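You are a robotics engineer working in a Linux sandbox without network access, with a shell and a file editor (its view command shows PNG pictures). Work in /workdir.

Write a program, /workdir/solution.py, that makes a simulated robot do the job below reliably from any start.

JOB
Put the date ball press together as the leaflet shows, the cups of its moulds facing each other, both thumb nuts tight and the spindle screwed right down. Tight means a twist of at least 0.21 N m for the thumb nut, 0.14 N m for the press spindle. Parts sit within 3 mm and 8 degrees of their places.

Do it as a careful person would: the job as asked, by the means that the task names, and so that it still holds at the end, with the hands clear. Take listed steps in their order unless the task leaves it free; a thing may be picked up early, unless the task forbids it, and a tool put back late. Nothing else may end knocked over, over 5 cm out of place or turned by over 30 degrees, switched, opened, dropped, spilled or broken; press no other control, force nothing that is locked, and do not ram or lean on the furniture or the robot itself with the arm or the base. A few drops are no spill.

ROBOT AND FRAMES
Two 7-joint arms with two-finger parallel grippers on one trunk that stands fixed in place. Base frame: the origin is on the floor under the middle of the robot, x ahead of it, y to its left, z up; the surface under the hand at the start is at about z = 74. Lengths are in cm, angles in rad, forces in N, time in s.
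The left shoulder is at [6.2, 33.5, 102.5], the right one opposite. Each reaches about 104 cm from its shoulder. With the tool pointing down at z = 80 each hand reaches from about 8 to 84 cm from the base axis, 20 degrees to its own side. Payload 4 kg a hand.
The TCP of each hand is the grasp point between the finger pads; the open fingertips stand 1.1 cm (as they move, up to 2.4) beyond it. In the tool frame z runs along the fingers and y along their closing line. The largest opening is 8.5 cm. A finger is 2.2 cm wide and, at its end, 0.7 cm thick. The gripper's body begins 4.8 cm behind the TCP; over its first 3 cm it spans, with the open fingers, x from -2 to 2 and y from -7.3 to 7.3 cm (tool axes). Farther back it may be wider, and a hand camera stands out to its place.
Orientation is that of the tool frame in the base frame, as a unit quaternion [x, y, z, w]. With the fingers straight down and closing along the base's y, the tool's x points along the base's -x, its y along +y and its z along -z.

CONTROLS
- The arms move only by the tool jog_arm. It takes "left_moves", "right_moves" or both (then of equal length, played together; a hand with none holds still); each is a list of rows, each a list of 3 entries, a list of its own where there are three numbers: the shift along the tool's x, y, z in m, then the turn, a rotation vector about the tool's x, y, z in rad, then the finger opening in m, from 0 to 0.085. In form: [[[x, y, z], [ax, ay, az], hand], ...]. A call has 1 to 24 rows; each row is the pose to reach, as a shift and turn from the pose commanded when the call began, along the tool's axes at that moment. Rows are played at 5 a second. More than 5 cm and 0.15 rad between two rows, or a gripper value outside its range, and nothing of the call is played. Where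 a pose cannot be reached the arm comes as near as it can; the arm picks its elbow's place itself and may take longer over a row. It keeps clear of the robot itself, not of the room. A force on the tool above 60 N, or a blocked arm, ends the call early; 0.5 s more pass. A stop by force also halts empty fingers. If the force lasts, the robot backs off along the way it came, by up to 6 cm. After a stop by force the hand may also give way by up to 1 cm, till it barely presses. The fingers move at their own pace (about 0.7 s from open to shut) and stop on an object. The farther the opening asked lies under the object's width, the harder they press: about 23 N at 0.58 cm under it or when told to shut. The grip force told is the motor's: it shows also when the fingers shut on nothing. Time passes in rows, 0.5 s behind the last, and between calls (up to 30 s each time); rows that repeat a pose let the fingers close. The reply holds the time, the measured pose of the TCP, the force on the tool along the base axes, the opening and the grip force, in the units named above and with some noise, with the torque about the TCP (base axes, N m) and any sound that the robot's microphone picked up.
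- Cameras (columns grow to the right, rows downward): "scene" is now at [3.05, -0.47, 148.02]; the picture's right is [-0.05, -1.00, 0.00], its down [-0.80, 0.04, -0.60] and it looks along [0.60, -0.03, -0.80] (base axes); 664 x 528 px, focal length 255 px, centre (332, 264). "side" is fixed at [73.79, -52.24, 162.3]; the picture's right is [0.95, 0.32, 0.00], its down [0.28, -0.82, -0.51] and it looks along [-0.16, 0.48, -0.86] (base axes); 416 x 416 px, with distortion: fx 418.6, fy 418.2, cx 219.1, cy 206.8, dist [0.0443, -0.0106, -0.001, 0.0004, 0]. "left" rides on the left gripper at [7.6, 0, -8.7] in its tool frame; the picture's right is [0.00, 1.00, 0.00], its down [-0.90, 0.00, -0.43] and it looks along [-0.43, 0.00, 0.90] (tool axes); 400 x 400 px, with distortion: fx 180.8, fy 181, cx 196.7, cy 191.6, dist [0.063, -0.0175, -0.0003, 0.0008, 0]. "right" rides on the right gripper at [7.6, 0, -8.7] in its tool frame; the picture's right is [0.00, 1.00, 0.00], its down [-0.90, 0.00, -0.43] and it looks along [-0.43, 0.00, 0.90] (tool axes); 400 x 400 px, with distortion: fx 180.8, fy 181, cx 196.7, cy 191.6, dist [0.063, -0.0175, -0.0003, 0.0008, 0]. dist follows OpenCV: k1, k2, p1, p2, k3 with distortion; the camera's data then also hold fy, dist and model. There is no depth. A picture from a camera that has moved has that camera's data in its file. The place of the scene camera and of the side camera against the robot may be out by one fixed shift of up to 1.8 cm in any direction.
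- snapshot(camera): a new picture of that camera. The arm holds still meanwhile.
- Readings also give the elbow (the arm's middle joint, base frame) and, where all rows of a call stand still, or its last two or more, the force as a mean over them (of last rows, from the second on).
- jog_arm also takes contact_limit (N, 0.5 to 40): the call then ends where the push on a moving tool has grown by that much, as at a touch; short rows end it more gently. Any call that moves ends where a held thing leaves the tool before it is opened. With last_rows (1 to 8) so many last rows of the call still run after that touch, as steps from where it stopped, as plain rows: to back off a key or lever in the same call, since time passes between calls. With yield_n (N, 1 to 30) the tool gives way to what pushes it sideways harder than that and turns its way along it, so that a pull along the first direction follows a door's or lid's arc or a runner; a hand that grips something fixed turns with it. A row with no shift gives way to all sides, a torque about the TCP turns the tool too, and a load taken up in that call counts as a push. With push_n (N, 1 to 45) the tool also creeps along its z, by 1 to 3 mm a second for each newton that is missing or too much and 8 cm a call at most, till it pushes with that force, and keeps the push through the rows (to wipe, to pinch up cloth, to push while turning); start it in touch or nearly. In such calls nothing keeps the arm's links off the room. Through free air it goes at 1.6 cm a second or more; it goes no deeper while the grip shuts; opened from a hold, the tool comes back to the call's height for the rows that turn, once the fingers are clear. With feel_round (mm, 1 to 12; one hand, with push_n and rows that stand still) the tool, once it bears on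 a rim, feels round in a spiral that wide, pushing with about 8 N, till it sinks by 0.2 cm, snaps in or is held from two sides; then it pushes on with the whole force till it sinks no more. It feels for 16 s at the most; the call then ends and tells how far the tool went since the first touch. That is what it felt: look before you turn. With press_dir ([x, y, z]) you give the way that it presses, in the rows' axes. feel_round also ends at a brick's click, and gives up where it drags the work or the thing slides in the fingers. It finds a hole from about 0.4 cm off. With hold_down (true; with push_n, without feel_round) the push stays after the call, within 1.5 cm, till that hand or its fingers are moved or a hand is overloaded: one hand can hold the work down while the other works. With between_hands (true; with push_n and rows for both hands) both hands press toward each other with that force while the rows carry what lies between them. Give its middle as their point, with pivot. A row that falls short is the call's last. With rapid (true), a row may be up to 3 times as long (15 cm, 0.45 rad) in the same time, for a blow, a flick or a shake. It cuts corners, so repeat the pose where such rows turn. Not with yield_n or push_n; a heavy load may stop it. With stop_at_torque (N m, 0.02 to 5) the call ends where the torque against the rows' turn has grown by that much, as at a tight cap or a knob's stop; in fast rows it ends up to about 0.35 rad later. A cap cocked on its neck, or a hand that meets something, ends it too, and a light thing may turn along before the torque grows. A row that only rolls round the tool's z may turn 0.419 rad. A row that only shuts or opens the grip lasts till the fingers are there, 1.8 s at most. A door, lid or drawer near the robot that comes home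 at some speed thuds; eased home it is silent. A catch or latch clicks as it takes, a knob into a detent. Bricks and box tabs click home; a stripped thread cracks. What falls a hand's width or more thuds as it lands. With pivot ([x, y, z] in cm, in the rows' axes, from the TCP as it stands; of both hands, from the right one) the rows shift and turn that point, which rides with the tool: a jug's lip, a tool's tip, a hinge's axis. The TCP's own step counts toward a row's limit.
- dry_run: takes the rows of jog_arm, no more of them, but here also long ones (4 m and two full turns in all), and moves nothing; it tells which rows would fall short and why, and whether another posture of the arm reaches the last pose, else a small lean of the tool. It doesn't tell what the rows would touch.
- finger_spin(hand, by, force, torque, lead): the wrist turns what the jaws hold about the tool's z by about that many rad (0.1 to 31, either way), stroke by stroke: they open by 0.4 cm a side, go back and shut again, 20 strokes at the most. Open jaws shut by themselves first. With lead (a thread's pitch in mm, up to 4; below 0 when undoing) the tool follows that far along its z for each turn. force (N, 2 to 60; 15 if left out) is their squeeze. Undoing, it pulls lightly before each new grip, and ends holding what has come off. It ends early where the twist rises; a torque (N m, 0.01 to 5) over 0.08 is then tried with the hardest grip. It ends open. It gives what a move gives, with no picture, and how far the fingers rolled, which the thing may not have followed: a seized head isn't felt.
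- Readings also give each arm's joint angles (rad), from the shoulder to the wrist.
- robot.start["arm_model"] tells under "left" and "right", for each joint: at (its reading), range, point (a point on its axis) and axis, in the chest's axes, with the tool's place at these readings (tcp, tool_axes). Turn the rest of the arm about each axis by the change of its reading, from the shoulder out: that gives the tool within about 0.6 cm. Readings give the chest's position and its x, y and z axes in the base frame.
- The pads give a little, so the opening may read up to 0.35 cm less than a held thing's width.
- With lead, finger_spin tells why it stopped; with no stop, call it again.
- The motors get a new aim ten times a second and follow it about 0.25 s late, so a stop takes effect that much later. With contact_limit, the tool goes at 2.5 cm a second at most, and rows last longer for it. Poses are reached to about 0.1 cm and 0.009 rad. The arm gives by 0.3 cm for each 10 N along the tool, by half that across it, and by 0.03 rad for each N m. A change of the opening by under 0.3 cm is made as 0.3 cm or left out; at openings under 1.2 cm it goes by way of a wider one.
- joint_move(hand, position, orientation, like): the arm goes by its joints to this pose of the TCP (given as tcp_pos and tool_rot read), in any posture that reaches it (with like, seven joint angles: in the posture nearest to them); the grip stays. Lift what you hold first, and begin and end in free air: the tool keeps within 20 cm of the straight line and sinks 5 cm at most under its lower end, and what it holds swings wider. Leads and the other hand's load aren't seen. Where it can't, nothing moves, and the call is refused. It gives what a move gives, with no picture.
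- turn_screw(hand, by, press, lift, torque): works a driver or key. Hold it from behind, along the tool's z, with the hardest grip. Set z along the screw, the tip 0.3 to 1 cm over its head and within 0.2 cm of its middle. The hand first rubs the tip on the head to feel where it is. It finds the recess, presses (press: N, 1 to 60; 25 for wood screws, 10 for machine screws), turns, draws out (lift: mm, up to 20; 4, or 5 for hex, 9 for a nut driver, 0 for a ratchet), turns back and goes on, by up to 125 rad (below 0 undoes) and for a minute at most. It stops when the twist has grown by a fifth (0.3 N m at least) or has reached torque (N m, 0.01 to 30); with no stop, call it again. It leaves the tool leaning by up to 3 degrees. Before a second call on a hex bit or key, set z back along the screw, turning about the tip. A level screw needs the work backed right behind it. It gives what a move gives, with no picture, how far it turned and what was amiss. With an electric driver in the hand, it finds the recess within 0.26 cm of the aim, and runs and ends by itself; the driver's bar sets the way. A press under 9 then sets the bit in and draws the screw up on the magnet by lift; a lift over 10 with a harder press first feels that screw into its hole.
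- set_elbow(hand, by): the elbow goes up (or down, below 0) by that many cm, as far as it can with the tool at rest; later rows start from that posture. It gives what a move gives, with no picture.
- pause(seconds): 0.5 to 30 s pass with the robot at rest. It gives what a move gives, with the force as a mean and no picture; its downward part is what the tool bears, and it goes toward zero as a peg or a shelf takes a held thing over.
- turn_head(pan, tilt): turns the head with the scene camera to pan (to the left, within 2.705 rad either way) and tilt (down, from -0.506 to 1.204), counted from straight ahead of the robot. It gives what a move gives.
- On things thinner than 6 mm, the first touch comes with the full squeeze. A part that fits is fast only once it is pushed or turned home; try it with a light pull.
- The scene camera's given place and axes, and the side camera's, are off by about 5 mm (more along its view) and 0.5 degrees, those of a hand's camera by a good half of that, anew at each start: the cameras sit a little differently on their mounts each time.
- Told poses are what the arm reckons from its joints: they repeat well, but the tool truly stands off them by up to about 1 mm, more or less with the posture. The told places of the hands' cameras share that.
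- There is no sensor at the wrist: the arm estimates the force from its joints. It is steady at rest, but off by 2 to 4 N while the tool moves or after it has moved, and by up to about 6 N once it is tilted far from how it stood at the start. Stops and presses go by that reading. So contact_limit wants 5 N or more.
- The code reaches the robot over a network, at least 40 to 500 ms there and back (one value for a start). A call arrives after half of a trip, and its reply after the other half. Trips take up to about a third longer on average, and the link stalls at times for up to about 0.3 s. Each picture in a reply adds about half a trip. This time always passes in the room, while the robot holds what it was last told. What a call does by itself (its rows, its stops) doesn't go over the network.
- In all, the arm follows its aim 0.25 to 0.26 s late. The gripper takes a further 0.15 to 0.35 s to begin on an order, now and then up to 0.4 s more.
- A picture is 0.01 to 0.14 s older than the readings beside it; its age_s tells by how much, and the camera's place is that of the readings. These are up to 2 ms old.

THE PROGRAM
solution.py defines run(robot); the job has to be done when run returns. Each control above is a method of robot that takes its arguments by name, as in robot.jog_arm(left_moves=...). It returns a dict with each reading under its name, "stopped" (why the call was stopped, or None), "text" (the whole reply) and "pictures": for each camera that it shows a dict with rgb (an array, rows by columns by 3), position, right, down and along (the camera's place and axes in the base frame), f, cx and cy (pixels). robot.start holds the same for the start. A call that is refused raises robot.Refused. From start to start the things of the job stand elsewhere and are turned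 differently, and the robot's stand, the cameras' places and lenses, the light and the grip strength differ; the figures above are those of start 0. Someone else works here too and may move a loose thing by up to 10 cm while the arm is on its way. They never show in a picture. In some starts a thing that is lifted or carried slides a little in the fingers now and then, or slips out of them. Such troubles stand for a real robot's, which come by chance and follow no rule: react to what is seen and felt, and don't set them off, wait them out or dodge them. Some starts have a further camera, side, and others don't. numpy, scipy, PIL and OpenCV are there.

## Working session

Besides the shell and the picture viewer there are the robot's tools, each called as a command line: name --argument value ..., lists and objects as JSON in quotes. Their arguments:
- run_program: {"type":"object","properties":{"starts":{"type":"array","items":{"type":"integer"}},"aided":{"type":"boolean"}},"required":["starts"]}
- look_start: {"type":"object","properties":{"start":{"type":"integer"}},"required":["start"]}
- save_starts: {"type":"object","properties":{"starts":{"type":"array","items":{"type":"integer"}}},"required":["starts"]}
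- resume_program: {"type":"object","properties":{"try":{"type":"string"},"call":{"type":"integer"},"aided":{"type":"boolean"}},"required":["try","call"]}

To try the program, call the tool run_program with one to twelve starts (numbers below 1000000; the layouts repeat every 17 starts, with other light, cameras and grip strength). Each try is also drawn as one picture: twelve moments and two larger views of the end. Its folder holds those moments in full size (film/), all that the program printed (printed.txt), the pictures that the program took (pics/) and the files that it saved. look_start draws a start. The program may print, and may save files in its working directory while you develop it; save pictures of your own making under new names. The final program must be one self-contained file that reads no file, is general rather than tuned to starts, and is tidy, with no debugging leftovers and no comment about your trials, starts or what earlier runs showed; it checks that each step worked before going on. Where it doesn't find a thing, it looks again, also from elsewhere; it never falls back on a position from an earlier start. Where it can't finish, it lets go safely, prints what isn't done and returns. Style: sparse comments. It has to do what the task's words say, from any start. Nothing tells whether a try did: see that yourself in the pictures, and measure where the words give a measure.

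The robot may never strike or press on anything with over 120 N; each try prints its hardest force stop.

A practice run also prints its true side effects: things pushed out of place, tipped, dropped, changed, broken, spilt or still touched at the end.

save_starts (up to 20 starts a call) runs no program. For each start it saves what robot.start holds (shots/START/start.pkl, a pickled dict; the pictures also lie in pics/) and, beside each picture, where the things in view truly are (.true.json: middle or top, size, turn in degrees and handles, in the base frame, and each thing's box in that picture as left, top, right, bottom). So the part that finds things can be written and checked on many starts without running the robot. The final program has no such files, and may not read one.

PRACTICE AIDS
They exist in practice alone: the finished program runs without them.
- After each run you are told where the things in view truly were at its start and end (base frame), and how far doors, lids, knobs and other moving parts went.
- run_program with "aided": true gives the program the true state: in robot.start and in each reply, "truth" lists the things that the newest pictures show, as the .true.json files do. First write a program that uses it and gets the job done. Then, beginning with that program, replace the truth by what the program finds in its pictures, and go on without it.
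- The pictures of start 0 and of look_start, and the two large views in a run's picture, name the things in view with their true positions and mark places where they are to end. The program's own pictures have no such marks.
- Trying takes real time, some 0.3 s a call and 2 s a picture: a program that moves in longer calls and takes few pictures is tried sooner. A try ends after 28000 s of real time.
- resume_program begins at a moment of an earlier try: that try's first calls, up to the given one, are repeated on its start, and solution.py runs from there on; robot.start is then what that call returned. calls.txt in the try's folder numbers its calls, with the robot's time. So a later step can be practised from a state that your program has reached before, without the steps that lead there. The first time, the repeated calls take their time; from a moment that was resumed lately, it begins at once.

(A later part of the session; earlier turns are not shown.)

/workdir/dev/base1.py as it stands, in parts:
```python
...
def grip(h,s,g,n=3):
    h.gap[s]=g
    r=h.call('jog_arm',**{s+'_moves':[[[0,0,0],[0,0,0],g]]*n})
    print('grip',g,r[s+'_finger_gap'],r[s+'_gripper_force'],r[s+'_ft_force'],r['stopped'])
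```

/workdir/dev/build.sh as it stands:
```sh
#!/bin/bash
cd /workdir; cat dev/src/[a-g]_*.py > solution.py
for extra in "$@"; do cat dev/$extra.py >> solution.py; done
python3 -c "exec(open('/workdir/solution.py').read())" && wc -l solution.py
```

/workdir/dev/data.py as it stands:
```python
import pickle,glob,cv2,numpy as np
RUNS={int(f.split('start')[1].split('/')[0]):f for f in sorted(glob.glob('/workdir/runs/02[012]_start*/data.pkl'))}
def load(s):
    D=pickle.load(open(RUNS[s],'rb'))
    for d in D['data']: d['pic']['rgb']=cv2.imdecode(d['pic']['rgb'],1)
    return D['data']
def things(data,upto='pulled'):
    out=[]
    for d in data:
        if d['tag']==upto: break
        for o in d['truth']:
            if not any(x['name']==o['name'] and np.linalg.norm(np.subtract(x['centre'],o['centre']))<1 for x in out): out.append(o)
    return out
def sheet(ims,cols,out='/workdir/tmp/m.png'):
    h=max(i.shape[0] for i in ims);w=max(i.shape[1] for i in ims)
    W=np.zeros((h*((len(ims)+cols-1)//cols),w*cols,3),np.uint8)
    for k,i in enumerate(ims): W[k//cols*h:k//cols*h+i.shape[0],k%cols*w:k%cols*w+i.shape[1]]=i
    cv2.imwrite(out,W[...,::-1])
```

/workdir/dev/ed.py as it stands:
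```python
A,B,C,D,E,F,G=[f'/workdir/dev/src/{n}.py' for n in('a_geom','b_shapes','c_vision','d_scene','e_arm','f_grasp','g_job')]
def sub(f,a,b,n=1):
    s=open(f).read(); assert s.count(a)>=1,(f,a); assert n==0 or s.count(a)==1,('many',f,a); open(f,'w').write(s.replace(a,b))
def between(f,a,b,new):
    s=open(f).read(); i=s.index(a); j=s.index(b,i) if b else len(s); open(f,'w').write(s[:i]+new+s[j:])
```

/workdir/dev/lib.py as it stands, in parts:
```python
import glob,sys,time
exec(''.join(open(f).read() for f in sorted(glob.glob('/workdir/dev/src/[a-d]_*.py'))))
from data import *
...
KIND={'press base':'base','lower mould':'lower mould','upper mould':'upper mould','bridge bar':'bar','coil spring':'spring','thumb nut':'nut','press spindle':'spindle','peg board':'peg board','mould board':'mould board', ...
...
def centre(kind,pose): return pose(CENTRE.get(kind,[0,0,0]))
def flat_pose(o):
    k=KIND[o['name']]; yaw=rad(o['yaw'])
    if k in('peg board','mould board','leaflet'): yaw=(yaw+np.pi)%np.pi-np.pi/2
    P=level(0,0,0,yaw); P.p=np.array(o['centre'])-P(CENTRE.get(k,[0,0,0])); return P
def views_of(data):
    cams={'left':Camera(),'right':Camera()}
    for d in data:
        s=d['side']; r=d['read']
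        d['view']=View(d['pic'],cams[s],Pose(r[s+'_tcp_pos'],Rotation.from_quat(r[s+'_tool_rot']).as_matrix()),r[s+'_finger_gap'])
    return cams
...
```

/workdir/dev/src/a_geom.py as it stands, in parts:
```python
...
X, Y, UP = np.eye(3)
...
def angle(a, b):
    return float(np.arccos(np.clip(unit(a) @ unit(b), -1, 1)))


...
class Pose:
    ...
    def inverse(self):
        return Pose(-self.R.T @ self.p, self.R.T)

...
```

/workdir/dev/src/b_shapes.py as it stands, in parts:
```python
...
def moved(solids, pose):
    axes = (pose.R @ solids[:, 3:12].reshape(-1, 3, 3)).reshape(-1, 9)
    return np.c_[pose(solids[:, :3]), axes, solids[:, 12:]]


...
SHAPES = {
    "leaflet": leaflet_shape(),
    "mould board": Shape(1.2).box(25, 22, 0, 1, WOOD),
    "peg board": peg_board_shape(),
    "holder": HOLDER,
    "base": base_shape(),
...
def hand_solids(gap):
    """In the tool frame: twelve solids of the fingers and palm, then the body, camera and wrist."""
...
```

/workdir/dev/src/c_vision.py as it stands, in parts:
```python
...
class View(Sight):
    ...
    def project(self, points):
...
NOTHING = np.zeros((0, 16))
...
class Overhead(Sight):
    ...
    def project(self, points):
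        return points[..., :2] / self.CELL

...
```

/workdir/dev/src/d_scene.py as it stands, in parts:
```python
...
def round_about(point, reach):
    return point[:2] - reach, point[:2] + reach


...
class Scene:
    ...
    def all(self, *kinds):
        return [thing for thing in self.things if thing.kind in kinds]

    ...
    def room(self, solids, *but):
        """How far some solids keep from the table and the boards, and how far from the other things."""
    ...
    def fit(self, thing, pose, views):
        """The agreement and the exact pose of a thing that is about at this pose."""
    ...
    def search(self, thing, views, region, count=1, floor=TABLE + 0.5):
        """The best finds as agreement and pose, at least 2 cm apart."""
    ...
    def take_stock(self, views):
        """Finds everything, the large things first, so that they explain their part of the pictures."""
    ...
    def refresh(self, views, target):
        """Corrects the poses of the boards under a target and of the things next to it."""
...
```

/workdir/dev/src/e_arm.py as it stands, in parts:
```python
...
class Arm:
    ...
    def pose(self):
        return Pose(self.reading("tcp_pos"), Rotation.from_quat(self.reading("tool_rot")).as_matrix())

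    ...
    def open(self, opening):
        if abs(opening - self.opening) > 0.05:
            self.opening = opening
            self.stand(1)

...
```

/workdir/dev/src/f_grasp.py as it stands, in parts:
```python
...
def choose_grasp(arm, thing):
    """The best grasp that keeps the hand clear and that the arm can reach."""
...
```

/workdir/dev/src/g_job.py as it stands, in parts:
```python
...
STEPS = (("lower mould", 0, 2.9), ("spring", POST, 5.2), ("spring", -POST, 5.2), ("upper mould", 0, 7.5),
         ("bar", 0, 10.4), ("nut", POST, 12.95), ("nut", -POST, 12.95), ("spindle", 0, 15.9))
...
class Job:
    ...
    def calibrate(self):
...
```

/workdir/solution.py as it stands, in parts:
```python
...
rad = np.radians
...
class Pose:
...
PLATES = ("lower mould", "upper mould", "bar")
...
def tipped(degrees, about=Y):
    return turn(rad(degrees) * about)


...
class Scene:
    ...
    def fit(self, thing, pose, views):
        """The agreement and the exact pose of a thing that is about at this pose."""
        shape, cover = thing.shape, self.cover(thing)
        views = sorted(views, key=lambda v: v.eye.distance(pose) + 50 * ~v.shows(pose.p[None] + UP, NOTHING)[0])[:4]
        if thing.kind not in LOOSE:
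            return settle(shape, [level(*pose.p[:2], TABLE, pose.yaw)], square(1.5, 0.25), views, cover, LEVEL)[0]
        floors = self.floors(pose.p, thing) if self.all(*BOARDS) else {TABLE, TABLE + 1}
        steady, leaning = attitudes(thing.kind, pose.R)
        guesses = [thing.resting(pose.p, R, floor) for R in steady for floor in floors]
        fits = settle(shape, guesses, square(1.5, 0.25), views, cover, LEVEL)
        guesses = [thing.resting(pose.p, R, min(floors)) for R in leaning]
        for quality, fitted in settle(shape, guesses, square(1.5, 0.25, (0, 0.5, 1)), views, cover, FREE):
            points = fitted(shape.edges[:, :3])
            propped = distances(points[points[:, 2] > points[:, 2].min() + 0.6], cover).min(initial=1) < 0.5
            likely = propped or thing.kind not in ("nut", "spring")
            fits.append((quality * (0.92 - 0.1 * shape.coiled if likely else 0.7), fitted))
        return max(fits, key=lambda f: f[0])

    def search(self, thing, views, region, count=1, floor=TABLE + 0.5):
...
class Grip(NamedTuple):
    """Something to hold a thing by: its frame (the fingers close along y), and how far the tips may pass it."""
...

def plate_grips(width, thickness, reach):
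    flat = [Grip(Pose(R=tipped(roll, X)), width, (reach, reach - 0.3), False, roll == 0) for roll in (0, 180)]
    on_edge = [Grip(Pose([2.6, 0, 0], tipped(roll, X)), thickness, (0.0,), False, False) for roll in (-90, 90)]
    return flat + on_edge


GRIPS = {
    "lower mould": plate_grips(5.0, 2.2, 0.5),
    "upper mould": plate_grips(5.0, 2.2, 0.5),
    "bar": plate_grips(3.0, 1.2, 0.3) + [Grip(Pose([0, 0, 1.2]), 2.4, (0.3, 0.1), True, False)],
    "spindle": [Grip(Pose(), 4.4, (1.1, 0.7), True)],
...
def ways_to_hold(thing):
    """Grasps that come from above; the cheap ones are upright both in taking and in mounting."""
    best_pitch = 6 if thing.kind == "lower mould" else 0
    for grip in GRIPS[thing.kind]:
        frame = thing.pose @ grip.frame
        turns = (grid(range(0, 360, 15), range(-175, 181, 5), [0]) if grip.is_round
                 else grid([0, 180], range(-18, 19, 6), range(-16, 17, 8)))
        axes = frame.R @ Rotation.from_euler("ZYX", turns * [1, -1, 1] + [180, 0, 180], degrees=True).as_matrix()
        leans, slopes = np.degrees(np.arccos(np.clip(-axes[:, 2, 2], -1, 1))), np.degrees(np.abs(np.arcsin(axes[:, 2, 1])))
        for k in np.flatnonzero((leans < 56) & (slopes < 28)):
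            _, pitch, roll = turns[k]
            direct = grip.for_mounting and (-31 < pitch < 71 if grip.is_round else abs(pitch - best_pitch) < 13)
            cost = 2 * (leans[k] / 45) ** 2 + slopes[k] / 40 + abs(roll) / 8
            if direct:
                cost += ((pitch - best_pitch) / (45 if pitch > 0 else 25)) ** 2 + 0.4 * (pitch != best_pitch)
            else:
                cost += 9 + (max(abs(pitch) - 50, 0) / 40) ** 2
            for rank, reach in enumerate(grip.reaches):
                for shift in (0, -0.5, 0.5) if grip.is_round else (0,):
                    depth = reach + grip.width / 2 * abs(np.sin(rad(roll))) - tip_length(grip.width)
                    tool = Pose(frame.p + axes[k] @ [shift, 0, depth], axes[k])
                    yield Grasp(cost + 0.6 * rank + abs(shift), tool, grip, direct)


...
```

```bash
cd /workdir/dev; sed -i "s#src/\[a-d\]_#src/[a-g]_#" lib.py; cat > t9.py <<'E'
from lib import *
import pickle
def err(kind,pose,T):
    tr=min((o for o in T if KIND[o['name']]==kind),key=lambda o:np.linalg.norm(centre(kind,pose)-o['centre']))
    return centre(kind,pose)-tr['centre'],tr
class Fake:
    def __init__(s,n): s.readings=pickle.load(open('../shots/%d/start.pkl'%(n%17),'rb'))
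for s in [int(a) for a in sys.argv[1:]] or RUNS:
    D=load(s); cams=views_of(D); T=things(D); V=[d['view'] for d in D if d['tag']=='survey']; t=time.time()
    B=[o for d in D if d['tag']=='calib' for o in d['truth'] if o['name']=='press base'][0]
    for side in cams:
        W=[d['view'] for d in D if d['tag']=='calib' and d['side']==side]
        if W: calibrate(SHAPES['base'],flat_pose(B),W,NOTHING)
    sc=Scene(); sc.take_stock(V); print('%d (%d) survey '%(s,s%17)+' '.join('%s%.1f'%(th.kind[:2],e) for th in sc.things if th.kind!='leaflet' and (e:=np.linalg.norm(err(th.kind,th.pose,T)[0]))>.5)+' n%d t%.0f'%(len(sc.things),time.time()-t))
    L=Fake(s); arms=[Arm(L,x,sc) for x in('left','right')]; out=''
    sc.things.remove(sc.all('base')[0])
    for kind,_,_ in STEPS:
        th=sc.all(kind)[0]; t=time.time()
        W=[d for d in D if KIND.get(d['tag'])==kind]; pairs=[[W[i]['view'],W[i+1]['view']] for i in range(0,len(W)-1,2)]
        if pairs:
            P=min(pairs,key=lambda p:np.linalg.norm(np.mean([v.project(th.pose.p) for v in p],0)-[197,148]))
            sc.refresh(P,th); q,th.pose=max([sc.fit(th,th.pose,P)]+sc.search(th,P,round_about(th.pose.p,13)),key=lambda f:f[0])
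        else: q=0
        t1=time.time()-t; t=time.time()
        try:
            g=choose_grasp(arms[int(th.pose.p[1]<0)],th); h=g.tool.inverse@th.pose
            out+='   %-11s q%.2f e%.2f t%3.0f/%2d cost %.1f %s w%.1f o%.1f lean %2.0f yaw %3.0f pitch %3.0f room %s  %.0f+%.0fs\n'%(kind,q,np.linalg.norm(err(kind,th.pose,T)[0]),np.degrees(th.pose.tilt),err(kind,th.pose,T)[1]['tilt'],g.cost,'dir' if g.direct else 'REL',g.grip.width,g.opening,np.degrees(angle(g.tool.axis,-UP)),np.degrees(g.tool.yaw)+180,np.degrees(angle(h.axis,-UP)),np.array(sc.room(moved(hand_solids(round(g.opening,1)),g.tool),th)),t1,time.time()-t)
        except Trouble as e: out+='   %s %s t%.0f %.0fs\n'%(e,th.pose.p,np.degrees(th.pose.tilt),time.time()-t)
        sc.things.remove(th)
    print(out,end='',flush=True)
E
export OMP_NUM_THREADS=1 OPENBLAS_NUM_THREADS=1; (timeout 560 python3 t9.py 21 37 44 > ../tmp/a.txt 2>&1 &  timeout 560 python3 t9.py 50 30 48 > ../tmp/b.txt 2>&1; wait); cat ../tmp/a.txt ../tmp/b.txt
```

```text
21 (4) survey sp0.5 sp0.6 n12 t15
   lower mould q0.84 e0.17 t  5/ 5 cost 0.0 dir w5.0 o6.6 lean  1 yaw 351 pitch   6 room [1.73 3.  ]  2+0s
   spring      q0.90 e0.16 t  0/ 0 cost 0.5 dir w1.8 o3.4 lean  0 yaw 360 pitch   0 room [0.72 2.82]  2+0s
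   spring      q0.63 e0.15 t  0/ 0 cost 0.0 dir w1.8 o3.4 lean  0 yaw 345 pitch   0 room [0.78 3.  ]  2+0s
   upper mould q0.86 e0.06 t  0/ 0 cost 0.0 dir w5.0 o6.6 lean  0 yaw  82 pitch   0 room [0.99 3.  ]  1+0s
   bar         q0.71 e0.32 t 17/19 cost 9.6 REL w2.4 o4.0 lean  8 yaw 356 pitch  25 room [1.31 3.  ]  1+0s
   nut         q0.84 e0.10 t  0/ 0 cost 0.0 dir w2.8 o4.4 lean  0 yaw  28 pitch   0 room [0.68 1.55]  2+0s
   nut         q0.77 e0.13 t 20/18 cost 1.1 dir w2.8 o4.4 lean  5 yaw  91 pitch  15 room [0.42 3.  ]  2+0s
   spindle     q0.74 e0.23 t  7/ 0 cost 0.1 dir w4.4 o6.0 lean  7 yaw 345 pitch   0 room [3. 3.]  1+0s
<string>:1153: RuntimeWarning: invalid value encountered in arcsin
37 (3) survey sp0.5 sp0.8 n12 t15
   lower mould q0.92 e0.05 t  4/ 4 cost 0.1 dir w5.0 o6.6 lean  3 yaw 336 pitch   6 room [1.46 3.  ]  2+0s
   spring      q0.69 e0.11 t  0/ 0 cost 0.5 dir w1.8 o3.4 lean  0 yaw 270 pitch   0 room [0.35 3.  ]  1+1s
   spring      q0.72 e0.16 t 90/90 cost 4.3 dir w1.8 o3.4 lean 20 yaw 360 pitch 110 room [0.49 3.  ]  2+0s
   upper mould q0.85 e0.05 t  0/ 0 cost 0.0 dir w5.0 o6.6 lean  0 yaw  92 pitch   0 room [1. 3.]  1+0s
   bar         q0.80 e0.11 t  5/ 7 cost 0.7 dir w3.0 o4.6 lean  5 yaw  60 pitch   0 room [0.64 3.  ]  1+0s
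   nut         q0.78 e0.20 t  7/ 0 cost 0.7 dir w2.8 o4.4 lean  7 yaw 353 pitch   0 room [0.58 3.  ]  2+0s
   nut         q0.85 e0.09 t  0/ 0 cost 0.0 dir w2.8 o4.4 lean  0 yaw 346 pitch   0 room [0.65 3.  ]  2+0s
   spindle     q0.68 e0.14 t 93/95 cost 5.7 dir w4.4 o6.0 lean 34 yaw 227 pitch  70 room [0.14 3.  ]  1+0s
44 (10) survey sp0.5 sp0.7 n12 t15
   lower mould q0.94 e0.11 t  4/ 4 cost 0.0 dir w5.0 o6.6 lean  2 yaw 343 pitch   6 room [1.53 3.  ]  2+0s
   spring      q0.44 e0.11 t  0/ 0 cost 0.0 dir w1.8 o3.4 lean  0 yaw 330 pitch   0 room [0.68 2.95]  2+0s
   spring      q0.66 e0.26 t 90/90 cost 4.3 dir w1.8 o3.4 lean 20 yaw 360 pitch 110 room [0.49 3.  ]  2+0s
   upper mould q0.94 e0.08 t  0/ 0 cost 0.0 dir w5.0 o6.6 lean  0 yaw  86 pitch   0 room [1. 3.]  1+0s
   bar         q0.82 e0.20 t 19/20 cost 9.5 REL w2.4 o4.0 lean  6 yaw 349 pitch  25 room [1.89 3.  ]  1+0s
   nut         q0.73 e0.06 t  0/ 0 cost 0.0 dir w2.8 o4.4 lean  0 yaw 356 pitch   0 room [0.66 1.4 ]  2+0s
   nut         q0.67 e0.13 t 20/16 cost 1.2 dir w2.8 o4.4 lean  3 yaw  88 pitch  20 room [0.38 3.  ]  2+1s
   spindle     q0.51 e0.10 t 93/95 cost 3.3 dir w4.4 o6.0 lean 28 yaw 307 pitch  65 room [0.34 3.  ]  1+0s
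<string>:1153: RuntimeWarning: invalid value encountered in arcsin
50 (16) survey mo1.6 sp0.8 sp1.0 n12 t15
   lower mould q0.96 e0.18 t  9/ 9 cost 0.3 dir w5.0 o6.6 lean 10 yaw  72 pitch   6 room [1.04 3.  ]  2+0s
   spring      q0.94 e0.08 t 90/90 cost 4.3 dir w1.8 o3.4 lean 20 yaw 276 pitch  70 room [0.49 1.64]  2+1s
   spring      q0.57 e0.05 t  0/ 0 cost 0.0 dir w1.8 o3.4 lean  0 yaw 345 pitch   0 room [0.77 3.  ]  2+0s
   upper mould q0.87 e0.24 t  0/ 0 cost 0.0 dir w5.0 o6.6 lean  0 yaw  90 pitch   0 room [0.99 3.  ]  1+0s
   bar         q0.74 e0.18 t 13/15 cost 9.6 REL w2.4 o4.0 lean  7 yaw   7 pitch  20 room [1.57 3.  ]  1+0s
   nut         q0.67 e0.13 t  0/ 0 cost 0.0 dir w2.8 o4.4 lean  0 yaw 338 pitch   0 room [0.67 3.  ]  2+0s
   nut         q0.80 e0.09 t  0/ 0 cost 0.0 dir w2.8 o4.4 lean  0 yaw 346 pitch   0 room [0.64 3.  ]  2+0s
   spindle     q0.73 e0.35 t  9/ 0 cost 0.3 dir w4.4 o6.0 lean  9 yaw 344 pitch   0 room [2.69 3.  ]  1+0s
30 (13) survey sp0.6 sp0.6 n12 t16
   lower mould q0.86 e0.36 t  1/ 0 cost 0.7 dir w5.0 o6.6 lean  6 yaw  95 pitch   6 room [0.81 3.  ]  1+0s
   spring      q0.48 e0.05 t  0/ 0 cost 0.5 dir w1.8 o3.4 lean 10 yaw 180 pitch  10 room [0.44 3.  ]  1+0s
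   spring      q0.53 e0.00 t  0/ 0 cost 0.0 dir w1.8 o3.4 lean  0 yaw 300 pitch   0 room [0.8  1.29]  3+0s
   upper mould q0.85 e0.31 t  0/ 0 cost 0.0 dir w5.0 o6.6 lean  0 yaw  86 pitch   0 room [0.74 0.19]  1+0s
   bar         q0.75 e0.24 t  0/ 0 cost 9.0 REL w2.4 o4.0 lean  5 yaw  12 pitch   5 room [1.57 3.  ]  1+0s
   nut         q0.80 e0.32 t 11/ 0 cost 1.1 dir w2.8 o4.4 lean  2 yaw 342 pitch  10 room [0.5 3. ]  2+1s
   nut         q0.79 e0.15 t  5/ 0 cost 0.7 dir w2.8 o4.4 lean  5 yaw 344 pitch   0 room [0.56 3.  ]  2+0s
   spindle     q0.64 e0.19 t 93/95 cost 4.0 dir w4.4 o6.0 lean 33 yaw 240 pitch  60 room [0.57 3.  ]  1+0s
48 (14) survey sp0.6 sp0.5 n12 t14
   lower mould q0.96 e0.08 t  0/ 0 cost 2.3 dir w5.0 o6.6 lean  8 yaw  87 pitch   8 room [0.39 0.15]  1+0s
   spring      q0.55 e0.21 t  0/ 0 cost 0.0 dir w1.8 o3.4 lean  0 yaw 345 pitch   0 room [0.78 3.  ]  2+0s
   spring      q0.74 e0.27 t 90/90 cost 4.3 dir w1.8 o3.4 lean 20 yaw 360 pitch 110 room [0.49 3.  ]  1+0s
   upper mould q0.92 e0.11 t  0/ 0 cost 0.0 dir w5.0 o6.6 lean  0 yaw  83 pitch   0 room [0.98 3.  ]  1+0s
   bar         q0.83 e0.09 t  0/ 0 cost 0.0 dir w3.0 o4.6 lean  0 yaw 307 pitch   0 room [0.56 3.  ]  1+0s
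   nut         q0.82 e0.20 t  0/ 0 cost 0.0 dir w2.8 o4.4 lean  0 yaw 334 pitch   0 room [0.66 3.  ]  2+0s
   nut         q0.68 e0.24 t 54/51 cost 2.2 dir w2.8 o4.4 lean  5 yaw 271 pitch  50 room [0.31 3.  ]  2+0s
   spindle     q0.72 e0.34 t  7/ 0 cost 0.1 dir w4.4 o6.0 lean  7 yaw 345 pitch   0 room [2.96 3.  ]  1+0s
```

```bash
cd /workdir/dev; python3 - <<'X'
from ed import *
sub(D,'''            likely = propped or thing.kind not in ("nut", "spring")
            fits.append((quality * (0.92 - 0.1 * shape.coiled if likely else 0.7), fitted))
''','''            likely = propped or thing.kind not in ("nut", "spring")
            if thing.kind in PLATES or fitted.tilt > rad(13):
                fits.append((quality * (0.92 - 0.1 * shape.coiled if likely else 0.7), fitted))
''')
sub(F,'''(reach, reach - 0.3), False''','''(reach, reach - 0.3, 0.6 * reach - 0.4 * thickness + 0.1), False''')
sub(F,'range(-16, 17, 8)','[0, -4, 4, -8, 8, -14, 14]')
sub(F,'''        leans, slopes = np.degrees(np.arccos(np.clip(-axes[:, 2, 2], -1, 1))), np.degrees(np.abs(np.arcsin(axes[:, 2, 1])))
''','''        _, slopes, leans = np.degrees(np.arccos(np.clip(-axes[:, 2], -1, 1))).T
        slopes = np.abs(slopes - 90)
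''')
between(F,'def plate_grips','GRIPS = {','''def plate_grips(width, thickness, reaches):
    flat = [Grip(Pose(R=tipped(roll, X)), width, reaches, False, roll == 0) for roll in (0, 180)]
    on_edge = [Grip(Pose([2.6, 0, 0], tipped(roll, X)), thickness, (0.0,), False, False) for roll in (-90, 90)]
    return flat + on_edge


''')
sub(F,'plate_grips(5.0, 2.2, 0.5)','plate_grips(5.0, 2.2, (0.5, 0.1, -0.3))',0)
sub(F,'plate_grips(3.0, 1.2, 0.3)','plate_grips(3.0, 1.2, (0.3, 0.05, -0.2))')
X
cd ..; dev/build.sh harness
```

```text
1630 solution.py
```

run_program --starts '[34,36,37,39,48,50]' --aided true

```text
start 34: the program crashed; ended at 316 s after 122 calls; force stops 0; side effects: none; picture: runs/022_start34/film.png
truly, at the start (base frame, cm): press base middle [61.5, -7.7, 80.1], turned 156.0 degrees; lower mould middle [48.8, 25.6, 75.8], turned -47.0 degrees; upper mould middle [66.0, 25.4, 76.2], turned -92.0 degrees; bridge bar middle [74.2, 31.4, 76.1], turned -106.0 degrees; coil spring middle [57.8, -24.3, 76.2], turned -5.0 degrees; coil spring middle [71.7, -38.3, 76.2], turned -29.0 degrees; thumb nut middle [72.1, -23.5, 75.7], turned -24.0 degrees; thumb nut middle [67.3, -34.9, 75.7], turned 83.0 degrees; press spindle middle [60.0, -29.3, 78.3], turned 83.0 degrees; peg board middle [67.4, -30.3, 75.6], turned -97.0 degrees; mould board middle [65.7, 25.4, 74.5], turned -92.0 degrees
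truly, at the end (base frame, cm): press base middle [47.9, -2.6, 80.1], turned 159.0 degrees; lower mould middle [37.9, 28.1, 75.1], turned -30.0 degrees; upper mould middle [66.0, 25.4, 76.2], turned -92.0 degrees; bridge bar middle [74.2, 31.4, 76.1], turned -106.0 degrees; coil spring middle [57.8, -24.3, 76.2], turned -5.0 degrees; coil spring middle [71.7, -38.3, 76.2], turned -29.0 degrees; thumb nut middle [72.1, -23.5, 75.7], turned -24.0 degrees; thumb nut middle [67.3, -34.9, 75.7], turned 83.0 degrees; press spindle middle [60.0, -29.3, 78.3], turned 83.0 degrees; peg board middle [67.4, -30.3, 75.6], turned -97.0 degrees; mould board middle [65.7, 25.4, 74.5], turned -92.0 degrees
Traceback (most recent call last):
  File "solution.py", line 1565, in run
    job.work()
    ~~~~~~~~^^
  File "solution.py", line 1547, in work
    self.retry(self.add, part, level(x, 0, z))
    ~~~~~~~~~~^^^^^^^^^^^^^^^^^^^^^^^^^^^^^^^^
  File "solution.py", line 1238, in retry
    return action(*arguments)
  File "solution.py", line 1590, in g
    r=f(*a,**k)
  File "solution.py", line 1528, in add
    self.mount(self.fetch(part, None if height is None else self.active), place)
    ~~~~~~~~~~^^^^^^^^^^^^^^^^^^^^^^^^^^^^^^^^^^^^^^^^^^^^^^^^^^^^^^^^^^^^^^^^^^
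  File "solution.py", line 1445, in mount
    arm.travel(tool + rise + shift, tool + short * UP)
    ~~~~~~~~~~^^^^^^^^^^^^^^^^^^^^^^^^^^^^^^^^^^^^^^^^
  File "solution.py", line 1026, in travel
    for route in [[goal]] * self.is_clear(goal) + [over]:
                 ~~~~~~~~~^~~~~~~~~~~~~~~~~~~~~
TypeError: can't multiply sequence by non-int of type 'numpy.bool'

start 36: the program crashed; ended at 261 s after 114 calls; force stops 0; side effects: press lower is still touched; picture: runs/022_start36/film.png
truly, at the start (base frame, cm): press base middle [68.0, 1.9, 80.1], turned -140.0 degrees; lower mould middle [45.8, 29.4, 75.6], turned -113.0 degrees; upper mould middle [63.7, 28.4, 76.2], turned -89.0 degrees; bridge bar middle [57.8, 26.7, 76.1], turned 96.0 degrees; coil spring middle [72.0, -14.7, 75.2], turned -41.0 degrees; coil spring middle [69.4, -27.4, 76.2], turned 42.0 degrees; thumb nut middle [67.8, -20.1, 75.7], turned 121.0 degrees; thumb nut middle [64.2, -25.6, 75.7], turned -74.0 degrees; press spindle middle [57.7, -23.0, 78.3], turned 85.0 degrees; peg board middle [65.2, -23.7, 75.6], turned -95.0 degrees; mould board middle [63.4, 28.4, 74.5], turned -89.0 degrees; leaflet middle [91.9, 5.8, 87.3], turned -91.0 degrees
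truly, at the end (base frame, cm): press base middle [48.4, 0.4, 80.1], turned -177.0 degrees; lower mould middle [47.9, 9.5, 89.7], turned -177.0 degrees; upper mould middle [63.7, 28.4, 76.2], turned -89.0 degrees; bridge bar middle [57.8, 26.7, 76.1], turned 96.0 degrees; coil spring middle [72.0, -14.7, 75.2], turned -41.0 degrees; coil spring middle [69.4, -27.4, 76.2], turned 42.0 degrees; thumb nut middle [67.8, -20.1, 75.7], turned 121.0 degrees; thumb nut middle [64.2, -25.6, 75.7], turned -74.0 degrees; press spindle middle [57.7, -23.0, 78.3], turned 85.0 degrees; mould board middle [63.4, 28.4, 74.5], turned -89.0 degrees; peg board middle [65.2, -23.7, 75.6], turned -95.0 degrees; leaflet middle [91.9, 5.8, 87.3], turned -91.0 degrees
Traceback (most recent call last):
  File "solution.py", line 1565, in run
    job.work()
    ~~~~~~~~^^
  File "solution.py", line 1547, in work
    self.retry(self.add, part, level(x, 0, z))
    ~~~~~~~~~~^^^^^^^^^^^^^^^^^^^^^^^^^^^^^^^^
  File "solution.py", line 1238, in retry
    return action(*arguments)
  File "solution.py", line 1590, in g
    r=f(*a,**k)
  File "solution.py", line 1528, in add
    self.mount(self.fetch(part, None if height is None else self.active), place)
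    ~~~~~~~~~~^^^^^^^^^^^^^^^^^^^^^^^^^^^^^^^^^^^^^^^^^^^^^^^^^^^^^^^^^^^^^^^^^^
  File "solution.py", line 1445, in mount
    arm.travel(tool + rise + shift, tool + short * UP)
    ~~~~~~~~~~^^^^^^^^^^^^^^^^^^^^^^^^^^^^^^^^^^^^^^^^
  File "solution.py", line 1026, in travel
    for route in [[goal]] * self.is_clear(goal) + [over]:
                 ~~~~~~~~~^~~~~~~~~~~~~~~~~~~~~
TypeError: can't multiply sequence by non-int of type 'numpy.bool'

During handling of the above exception, another exception occurred:

Traceback (most recent call last):
  File "solution.py", line 1569, in run
    job.stand_clear()
    ~~~~~~~~~~~~~~~^^
  File "solution.py", line 1555, in stand_clear
    self.set_down(arm)
    ~~~~~~~~~~~~~^^^^^
  File "solution.py", line 1590, in g
    r=f(*a,**k)
  File "solution.py", line 1405, in set_down
    arm.travel(tool + 3 * UP, tool)
    ~~~~~~~~~~^^^^^^^^^^^^^^^^^^^^^
  File "solution.py", line 1026, in travel
    for route in [[goal]] * self.is_clear(goal) + [over]:
                 ~~~~~~~~~^~~~~~~~~~~~~~~~~~~~~
TypeError: can't multiply sequence by non-int of type 'numpy.bool'

start 37: the program crashed; ended at 289 s after 154 calls; force stops 0; side effects: none; picture: runs/022_start37/film.png
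truly, at the start (base frame, cm): press base middle [60.0, 0.2, 80.1], turned 111.0 degrees; lower mould middle [42.2, 24.9, 75.8], turned 156.0 degrees; upper mould middle [59.6, 26.0, 76.2], turned -88.0 degrees; bridge bar middle [73.8, 34.3, 75.8], turned -120.0 degrees; coil spring middle [74.1, -20.7, 74.9], turned 90.0 degrees; coil spring middle [66.4, -33.4, 75.2], turned -107.0 degrees; thumb nut middle [63.2, -14.7, 75.3], turned -101.0 degrees; thumb nut middle [56.2, -25.6, 75.7], turned 167.0 degrees; press spindle middle [48.4, -22.7, 77.5], turned -10.0 degrees; peg board middle [59.5, -24.0, 75.6], turned -90.0 degrees; mould board middle [59.3, 26.0, 74.5], turned -88.0 degrees
truly, at the end (base frame, cm): press base middle [47.7, -0.6, 80.1], turned 160.0 degrees; lower mould middle [38.0, 45.9, 75.1], turned 179.0 degrees; upper mould middle [59.6, 26.0, 76.2], turned -88.0 degrees; bridge bar middle [73.8, 34.3, 75.8], turned -120.0 degrees; coil spring middle [74.1, -20.7, 74.9], turned 90.0 degrees; coil spring middle [66.4, -33.4, 75.2], turned -107.0 degrees; thumb nut middle [63.2, -14.7, 75.3], turned -101.0 degrees; thumb nut middle [56.2, -25.6, 75.7], turned 167.0 degrees; press spindle middle [48.4, -22.7, 77.5], turned -10.0 degrees; mould board middle [59.3, 26.0, 74.5], turned -88.0 degrees; peg board middle [59.5, -24.0, 75.6], turned -90.0 degrees
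trying again: the lower mould is no longer where it was
trying again: the lower mould cannot be brought to its place in this grasp
trying again: the lower mould cannot be brought to its place in this grasp
Traceback (most recent call last):
  File "solution.py", line 1565, in run
    job.work()
    ~~~~~~~~^^
  File "solution.py", line 1547, in work
    self.retry(self.add, part, level(x, 0, z))
    ~~~~~~~~~~^^^^^^^^^^^^^^^^^^^^^^^^^^^^^^^^
  File "solution.py", line 1238, in retry
    return action(*arguments)
  File "solution.py", line 1590, in g
    r=f(*a,**k)
  File "solution.py", line 1528, in add
    self.mount(self.fetch(part, None if height is None else self.active), place)
    ~~~~~~~~~~^^^^^^^^^^^^^^^^^^^^^^^^^^^^^^^^^^^^^^^^^^^^^^^^^^^^^^^^^^^^^^^^^^
  File "solution.py", line 1445, in mount
    arm.travel(tool + rise + shift, tool + short * UP)
    ~~~~~~~~~~^^^^^^^^^^^^^^^^^^^^^^^^^^^^^^^^^^^^^^^^
  File "solution.py", line 1026, in travel
    for route in [[goal]] * self.is_clear(goal) + [over]:
                 ~~~~~~~~~^~~~~~~~~~~~~~~~~~~~~
TypeError: can't multiply sequence by non-int of type 'numpy.bool'

start 39: the program crashed; ended at 217 s after 113 calls; force stops 0; side effects: none; picture: runs/022_start39/film.png
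truly, at the start (base frame, cm): press base middle [67.1, 5.4, 80.1], turned 15.0 degrees; lower mould middle [56.2, 34.6, 76.1], turned -107.0 degrees; upper mould middle [64.6, 32.0, 76.2], turned -107.0 degrees; bridge bar middle [76.3, 37.1, 76.1], turned 100.0 degrees; coil spring middle [60.1, -7.4, 76.2], turned 155.0 degrees; coil spring middle [49.2, -15.8, 74.9], turned 90.0 degrees; thumb nut middle [62.6, -11.8, 75.7], turned 73.0 degrees; thumb nut middle [65.0, -18.5, 75.7], turned 90.0 degrees; press spindle middle [57.0, -14.0, 78.3], turned 90.0 degrees; peg board middle [64.5, -14.0, 75.6], turned -90.0 degrees; mould board middle [64.3, 32.1, 74.5], turned -107.0 degrees
truly, at the end (base frame, cm): press base middle [48.0, 8.7, 80.1], turned -10.0 degrees; lower mould middle [45.9, 35.6, 77.2], turned 20.0 degrees; upper mould middle [64.6, 32.0, 76.2], turned -107.0 degrees; bridge bar middle [76.3, 37.1, 76.1], turned 100.0 degrees; coil spring middle [60.1, -7.4, 76.2], turned 155.0 degrees; coil spring middle [49.2, -15.8, 74.9], turned 90.0 degrees; thumb nut middle [62.6, -11.8, 75.7], turned 73.0 degrees; thumb nut middle [65.0, -18.5, 75.7], turned 90.0 degrees; press spindle middle [57.0, -14.0, 78.3], turned 90.0 degrees; mould board middle [64.3, 32.1, 74.5], turned -107.0 degrees
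the lower mould slipped out of the fingers
Traceback (most recent call last):
  File "solution.py", line 1565, in run
    job.work()
    ~~~~~~~~^^
  File "solution.py", line 1547, in work
    self.retry(self.add, part, level(x, 0, z))
    ~~~~~~~~~~^^^^^^^^^^^^^^^^^^^^^^^^^^^^^^^^
  File "solution.py", line 1238, in retry
    return action(*arguments)
  File "solution.py", line 1590, in g
    r=f(*a,**k)
  File "solution.py", line 1528, in add
    self.mount(self.fetch(part, None if height is None else self.active), place)
    ~~~~~~~~~~^^^^^^^^^^^^^^^^^^^^^^^^^^^^^^^^^^^^^^^^^^^^^^^^^^^^^^^^^^^^^^^^^^
  File "solution.py", line 1445, in mount
    arm.travel(tool + rise + shift, tool + short * UP)
    ~~~~~~~~~~^^^^^^^^^^^^^^^^^^^^^^^^^^^^^^^^^^^^^^^^
  File "solution.py", line 1026, in travel
    for route in [[goal]] * self.is_clear(goal) + [over]:
                 ~~~~~~~~~^~~~~~~~~~~~~~~~~~~~~
TypeError: can't multiply sequence by non-int of type 'numpy.bool'

start 48: the program crashed; ended at 253 s after 119 calls; force stops 0; side effects: none; picture: runs/022_start48/film.png
truly, at the start (base frame, cm): press base middle [60.6, -3.8, 80.1], turned 177.0 degrees; lower mould middle [50.3, 22.1, 76.1], turned -93.0 degrees; upper mould middle [57.0, 19.9, 76.2], turned -97.0 degrees; bridge bar middle [70.0, 19.5, 76.1], turned -53.0 degrees; coil spring middle [44.3, -23.9, 74.9], turned -89.0 degrees; coil spring middle [68.8, -29.0, 76.2], turned 23.0 degrees; thumb nut middle [61.8, -19.6, 75.2], turned -57.0 degrees; thumb nut middle [62.1, -34.5, 75.7], turned 23.0 degrees; press spindle middle [52.0, -29.0, 78.3], turned 90.0 degrees; peg board middle [59.5, -29.0, 75.6], turned -90.0 degrees; mould board middle [58.8, 21.6, 74.5], turned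 -93.0 degrees
truly, at the end (base frame, cm): press base middle [47.9, -1.5, 80.1], turned 170.0 degrees; lower mould middle [38.0, 39.7, 75.1], turned -90.0 degrees; upper mould middle [57.0, 19.9, 76.2], turned -97.0 degrees; bridge bar middle [70.0, 19.5, 76.1], turned -53.0 degrees; coil spring middle [44.3, -23.9, 74.9], turned -89.0 degrees; coil spring middle [68.8, -29.0, 76.2], turned 23.0 degrees; thumb nut middle [61.8, -19.6, 75.2], turned -57.0 degrees; thumb nut middle [62.1, -34.5, 75.7], turned 23.0 degrees; press spindle middle [52.0, -29.0, 78.3], turned 90.0 degrees; peg board middle [59.5, -29.0, 75.6], turned -90.0 degrees; mould board middle [58.8, 21.6, 74.5], turned -93.0 degrees
Traceback (most recent call last):
  File "solution.py", line 1565, in run
    job.work()
    ~~~~~~~~^^
  File "solution.py", line 1547, in work
    self.retry(self.add, part, level(x, 0, z))
    ~~~~~~~~~~^^^^^^^^^^^^^^^^^^^^^^^^^^^^^^^^
  File "solution.py", line 1238, in retry
    return action(*arguments)
  File "solution.py", line 1590, in g
    r=f(*a,**k)
  File "solution.py", line 1528, in add
    self.mount(self.fetch(part, None if height is None else self.active), place)
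    ~~~~~~~~~~^^^^^^^^^^^^^^^^^^^^^^^^^^^^^^^^^^^^^^^^^^^^^^^^^^^^^^^^^^^^^^^^^^
  File "solution.py", line 1445, in mount
    arm.travel(tool + rise + shift, tool + short * UP)
    ~~~~~~~~~~^^^^^^^^^^^^^^^^^^^^^^^^^^^^^^^^^^^^^^^^
  File "solution.py", line 1026, in travel
    for route in [[goal]] * self.is_clear(goal) + [over]:
                 ~~~~~~~~~^~~~~~~~~~~~~~~~~~~~~
TypeError: can't multiply sequence by non-int of type 'numpy.bool'

start 50: the program crashed; ended at 235 s after 119 calls; force stops 0; side effects: none; picture: runs/022_start50/film.png
truly, at the start (base frame, cm): press base middle [64.7, -4.4, 80.1], turned 72.0 degrees; lower mould middle [50.5, 21.4, 75.9], turned 73.0 degrees; upper mould middle [64.4, 22.2, 76.2], turned -90.0 degrees; bridge bar middle [78.0, 22.7, 75.8], turned -97.0 degrees; coil spring middle [74.5, -40.3, 74.9], turned -177.0 degrees; coil spring middle [76.7, -21.1, 76.2], turned -65.0 degrees; thumb nut middle [66.1, -26.3, 75.7], turned 32.0 degrees; thumb nut middle [68.5, -38.7, 75.3], turned -8.0 degrees; press spindle middle [57.1, -28.3, 78.3], turned 88.0 degrees; peg board middle [64.6, -28.6, 75.6], turned -92.0 degrees; mould board middle [64.1, 22.2, 74.5], turned -90.0 degrees
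truly, at the end (base frame, cm): press base middle [48.0, 0.1, 80.1], turned 2.0 degrees; lower mould middle [37.9, 22.0, 75.1], turned 60.0 degrees; upper mould middle [64.4, 22.2, 76.2], turned -90.0 degrees; bridge bar middle [78.0, 22.7, 75.8], turned -97.0 degrees; coil spring middle [74.5, -40.3, 74.9], turned -177.0 degrees; coil spring middle [76.7, -21.1, 76.2], turned -65.0 degrees; thumb nut middle [66.1, -26.3, 75.7], turned 32.0 degrees; thumb nut middle [68.5, -38.7, 75.3], turned -8.0 degrees; press spindle middle [57.1, -28.3, 78.3], turned 88.0 degrees; peg board middle [64.6, -28.6, 75.6], turned -92.0 degrees; mould board middle [64.1, 22.2, 74.5], turned -90.0 degrees
Traceback (most recent call last):
  File "solution.py", line 1565, in run
    job.work()
    ~~~~~~~~^^
  File "solution.py", line 1547, in work
    self.retry(self.add, part, level(x, 0, z))
    ~~~~~~~~~~^^^^^^^^^^^^^^^^^^^^^^^^^^^^^^^^
  File "solution.py", line 1238, in retry
    return action(*arguments)
  File "solution.py", line 1590, in g
    r=f(*a,**k)
  File "solution.py", line 1528, in add
    self.mount(self.fetch(part, None if height is None else self.active), place)
    ~~~~~~~~~~^^^^^^^^^^^^^^^^^^^^^^^^^^^^^^^^^^^^^^^^^^^^^^^^^^^^^^^^^^^^^^^^^^
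  File "solution.py", line 1445, in mount
    arm.travel(tool + rise + shift, tool + short * UP)
    ~~~~~~~~~~^^^^^^^^^^^^^^^^^^^^^^^^^^^^^^^^^^^^^^^^
  File "solution.py", line 1026, in travel
    for route in [[goal]] * self.is_clear(goal) + [over]:
                 ~~~~~~~~~^~~~~~~~~~~~~~~~~~~~~
TypeError: can't multiply sequence by non-int of type 'numpy.bool'
```

```bash
cd /workdir; cat runs/022_start37/log.txt | cut -c1-200; tail -2 runs/022_start37/calls.txt; for s in 34 39; do echo; grep -v joint_move runs/022_start$s/log.txt | cut -c1-200; done
```

```text
  18   24.0 stock lea(79,0) bas(60,0) upp(59,26) low(42,25) bar(74,34) spi(50,-21) nut(56,-25) nut(63,-15) mou(59,26) peg(59,-24) spr(66,-33) spr(73,-21)
  23   46.9   search [('0.79', 'base [59.75  0.19 80.13] err [-0.25 -0.01  0.03] t0/0 dyaw -0.3')]
  23   46.9  examine left base [59.74  0.19 80.13] err [-0.26 -0.01  0.03] t0/0 dyaw -0.2
  26   53.8  again q0.91 base [60.2  -0.04 80.13] err [ 0.2  -0.24  0.03] t0/0 dyaw -0.2
  39   80.6   search [('0.81', 'base [47.44 -0.58 80.12] err [-0.26  0.02  0.02] t0/0 dyaw -0.4')]
  39   80.6  examine left base [47.44 -0.58 80.12] err [-0.26  0.02  0.02] t0/0 dyaw -0.4
  57  112.8     joint_move left [ 36.  42. 102.]
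  74  133.8 calibrated base [47.7  -0.63 80.09] err [ 0.   -0.03 -0.01] t0/0 dyaw -0.4
  76  147.7     joint_move right [ 36. -42. 102.]
  94  170.3 stock lea(79,0) bas(48,-1) upp(60,26) low(42,25) bar(74,34) spi(50,-21) nut(56,-26) nut(63,-15) mou(59,26) peg(60,-24) spr(66,-34) spr(73,-21)
  94  170.3 ADD lower mould [0.  0.  2.9] cpu 32 real 166
  99  191.8   search [('0.84', 'lower mould [42.26 24.85 75.8 ] err [ 0.06 -0.05  0.  ] t4/4 dyaw 0.2')]
  99  191.8  examine left lower mould [42.26 24.85 75.78] err [ 0.06 -0.05 -0.02] t4/4 dyaw 0.2
  99  191.8  grasp left cost 0.05 direct w 5.0 open 6.6 lean 3 yaw 336 room [1.48 3.  ]
 102  197.1 TROUBLE the lower mould is no longer where it was (q0.11)
 102  197.1 ADD lower mould [0.  0.  2.9] cpu 34 real 183
 107  202.3   search [('0.92', 'lower mould [34.91 27.01 75.11] err [0.01 0.01 0.01] t0/0 dyaw 0.1')]
 111  208.0   search [('0.94', 'lower mould [34.92 26.98 75.1 ] err [ 0.02 -0.02 -0.  ] t0/0 dyaw 0.1')]
 111  208.0  examine left lower mould [34.92 26.98 75.1 ] err [ 0.02 -0.02 -0.  ] t0/0 dyaw 0.1
 111  208.0  grasp left cost 0.56 direct w 5.0 open 6.6 lean 12 yaw 336 room [0.74 3.  ]
 114  212.8  again q0.97 lower mould [34.9  26.99 75.11] err [ 0.   -0.01  0.01] t0/0 dyaw 0.0
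 118  221.2   took gap 5.02 force 34.9 [0.01 0.   1.5 ] pitch 11.8
 121  226.2   hold q0.91 [-0.01  0.02  1.49] pitch 11.7 lower mould [34.94 26.97 94.04] err [ 0.04 -0.03  0.04] t0/0 dyaw -0.2
 121  226.2 TROUBLE the lower mould cannot be brought to its place in this grasp (q0.91)
 121  226.2 ADD lower mould [0.  0.  2.9] cpu 38 real 206
 126  235.7   search [('0.85', 'base [47.74 -0.6  80.13] err [0.04 0.   0.03] t0/0 dyaw -0.4')]
 126  235.7  examine right base [47.74 -0.6  80.13] err [0.04 0.   0.03] t0/0 dyaw -0.4
 128  239.6   hold q0.91 [-0.08 -0.    1.5 ] pitch 11.7 lower mould [ 36.02  42.08 100.58] err [ 0.02  0.08 -0.02] t12/12 dyaw 0.1
 128  239.6 TROUBLE the lower mould cannot be brought to its place in this grasp (q0.91)
 128  239.6  set_down
 130  246.6     jog_arm left  [37.97 46.06 76.6 ] F [1.1, -0.5, -2.0] gap 5.02 [] hand): the force on the tool changed by as much as was asked
 132  249.5 ADD lower mould [0.  0.  2.9] cpu 39 real 227
 137  254.2   search [('0.92', 'lower mould [37.87 45.69 75.09] err [ 0.07 -0.01 -0.01] t0/0 dyaw 0.2')]
 137  254.2  examine left lower mould [37.87 45.69 75.09] err [ 0.07 -0.01 -0.01] t0/0 dyaw 0.2
 137  254.2  grasp left cost 0.04 direct w 5.0 open 6.6 lean 6 yaw 60 room [0.85 3.  ]
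 140  259.4  again q0.96 lower mould [37.88 45.72 75.11] err [0.08 0.02 0.01] t0/0 dyaw 0.2
 143  266.8   took gap 5.02 force 35.5 [-0.02  0.    1.59] pitch 6.0
 146  271.8   hold q0.89 [-0.   -0.02  1.57] pitch 6.0 lower mould [37.92 45.73 94.13] err [0.02 0.03 0.03] t0/0 dyaw 0.1
 146  271.8  way_in yaw 339 lean 6 short 0.0
 148  275.4   hold q0.95 [0.02 0.01 1.6 ] pitch 6.0 lower mould [51.1   7.97 89.65] err [-0.   -0.03  0.05] t0/0 dyaw 0.1
 148  275.4  set_down
 150  281.8     jog_arm left  [38.07 46.08 78.2 ] F [-0.4, -1.9, -3.5] gap 5.02 [] hand): the force on the tool changed by as much as was asked
153 287.7 s jog_arm
154 288.9 s jog_arm

  18   32.4 stock lea(85,-9) bas(62,-8) upp(66,25) low(49,25) bar(74,31) spi(60,-30) nut(68,-35) nut(72,-24) mou(66,25) peg(68,-31) spr(58,-25) spr(73,-39)
  22   53.8   search [('0.87', 'base [61.91 -8.07 80.14] err [ 0.41 -0.37  0.04] t0/0 dyaw 0.5')]
  22   53.8  examine right base [61.91 -8.07 80.14] err [ 0.41 -0.37  0.04] t0/0 dyaw 0.6
  25   61.8  again q0.67 base [61.34 -8.28 80.1 ] err [-0.16 -0.58  0.  ] t2/0 dyaw -0.1
  39   95.5   search [('0.87', 'base [48.33 -2.83 80.14] err [ 0.43 -0.23  0.04] t0/0 dyaw 0.5')]
  39   95.5  examine right base [48.33 -2.83 80.14] err [ 0.43 -0.23  0.04] t0/0 dyaw 0.5
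  75  171.9 calibrated base [47.84 -2.62 80.17] err [-0.06 -0.02  0.07] t0/0 dyaw 0.5
  94  210.1 stock lea(85,-9) bas(48,-3) upp(66,25) low(49,26) bar(74,31) spi(60,-29) nut(67,-35) nut(72,-23) mou(66,25) peg(67,-30) spr(58,-24) spr(72,-38)
  94  210.1 ADD lower mould [0.  0.  2.9] cpu 33 real 195
  99  234.2   search [('0.86', 'lower mould [48.84 25.57 75.84] err [ 0.04 -0.03  0.04] t6/5 dyaw -0.1')]
  99  234.2  examine left lower mould [48.84 25.56 75.8 ] err [ 0.04 -0.04  0.  ] t5/5 dyaw -0.1
  99  234.2  grasp left cost 0.12 direct w 5.0 open 6.6 lean 5 yaw 313 room [1.16 3.  ]
 104  258.3  again q0.94 lower mould [48.83 25.57 75.82] err [ 0.03 -0.03  0.02] t5/5 dyaw -0.1
 109  270.2   took gap 5.0 force 40.8 [-0.    0.    1.62] pitch 5.5
 112  276.0   hold q0.89 [-0.04 -0.02  1.66] pitch 5.5 lower mould [48.89 25.47 94.8 ] err [-0.01 -0.03  0.1 ] t5/4 dyaw -0.1
 112  276.0  way_in yaw 339 lean 5 short 0.0
 116  297.2   hold q0.92 [-0.05 -0.02  1.6 ] pitch 5.6 lower mould [51.06  5.91 89.79] err [ 0.06 -0.09  0.09] t0/0 dyaw 0.0
 116  297.2  set_down
 118  305.9     jog_arm left  [38.03 27.97 76.81] F [0.1, 1.0, 0.7] gap 5.0 [] hand): the force on the tool changed by as much as was asked

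  18   23.3 stock lea(83,4) bas(67,5) upp(65,32) low(57,35) bar(77,37) spi(57,-14) nut(65,-19) nut(62,-12) mou(64,32) peg(64,-14) spr(60,-8) spr(49,-16)
  23   47.5   search [('0.66', 'base [67.57  5.22 80.12] err [ 0.47 -0.18  0.02] t0/0 dyaw -0.8')]
  23   47.5  examine left base [67.57  5.22 80.12] err [ 0.47 -0.18  0.02] t0/0 dyaw -0.8
  26   53.1  again q0.83 base [67.41  5.5  80.1 ] err [0.31 0.1  0.  ] t0/0 dyaw -0.4
  40   79.3   search [('0.60', 'base [48.3   8.46 80.11] err [ 0.3  -0.24  0.01] t0/0 dyaw -0.3')]
  40   79.3  examine left base [48.3   8.46 80.11] err [ 0.3  -0.24  0.01] t0/0 dyaw -0.3
  75  132.8 calibrated base [47.78  8.77 80.09] err [-0.22  0.07 -0.01] t0/0 dyaw 0.1
  94  161.2 stock lea(83,4) bas(48,9) upp(65,32) low(56,35) bar(76,37) spi(57,-14) nut(65,-18) nut(62,-12) mou(64,32) peg(64,-14) spr(60,-7) spr(49,-15)
  94  161.2 ADD lower mould [0.  0.  2.9] cpu 34 real 150
  99  182.5   search [('0.98', 'lower mould [56.19 34.51 76.09] err [-0.01 -0.09 -0.01] t0/0 dyaw -0.4')]
  99  182.5  examine left lower mould [56.19 34.51 76.09] err [-0.01 -0.09 -0.01] t0/0 dyaw -0.4
  99  182.5  grasp left cost 0.04 direct w 5.0 open 6.6 lean 6 yaw 73 room [0.86 1.69]
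 102  188.6  again q0.99 lower mould [56.2  34.52 76.08] err [ 0.   -0.08 -0.02] t0/0 dyaw -0.5
 106  196.9   took gap 5.0 force 39.2 [0.08 0.   1.64] pitch 6.0
 109  201.8   hold q0.91 [0.03 0.03 1.87] pitch 6.4 lower mould [56.18 34.52 93.87] err [-0.02 -0.08 -0.03] t0/0 dyaw -0.4
 109  201.8  way_in yaw 350 lean 6 short 0.0
 111  205.4   hold q0.94 [-0.02 -0.07  1.9 ] pitch 6.5 lower mould [49.46 17.39 89.68] err [-0.04 -0.11 -0.02] t0/0 dyaw -0.0
 111  205.4  set_down
 113  216.6     SOUND heard: thud
 113  216.6 TROUBLE the lower mould slipped out of the fingers (q0.94)
```

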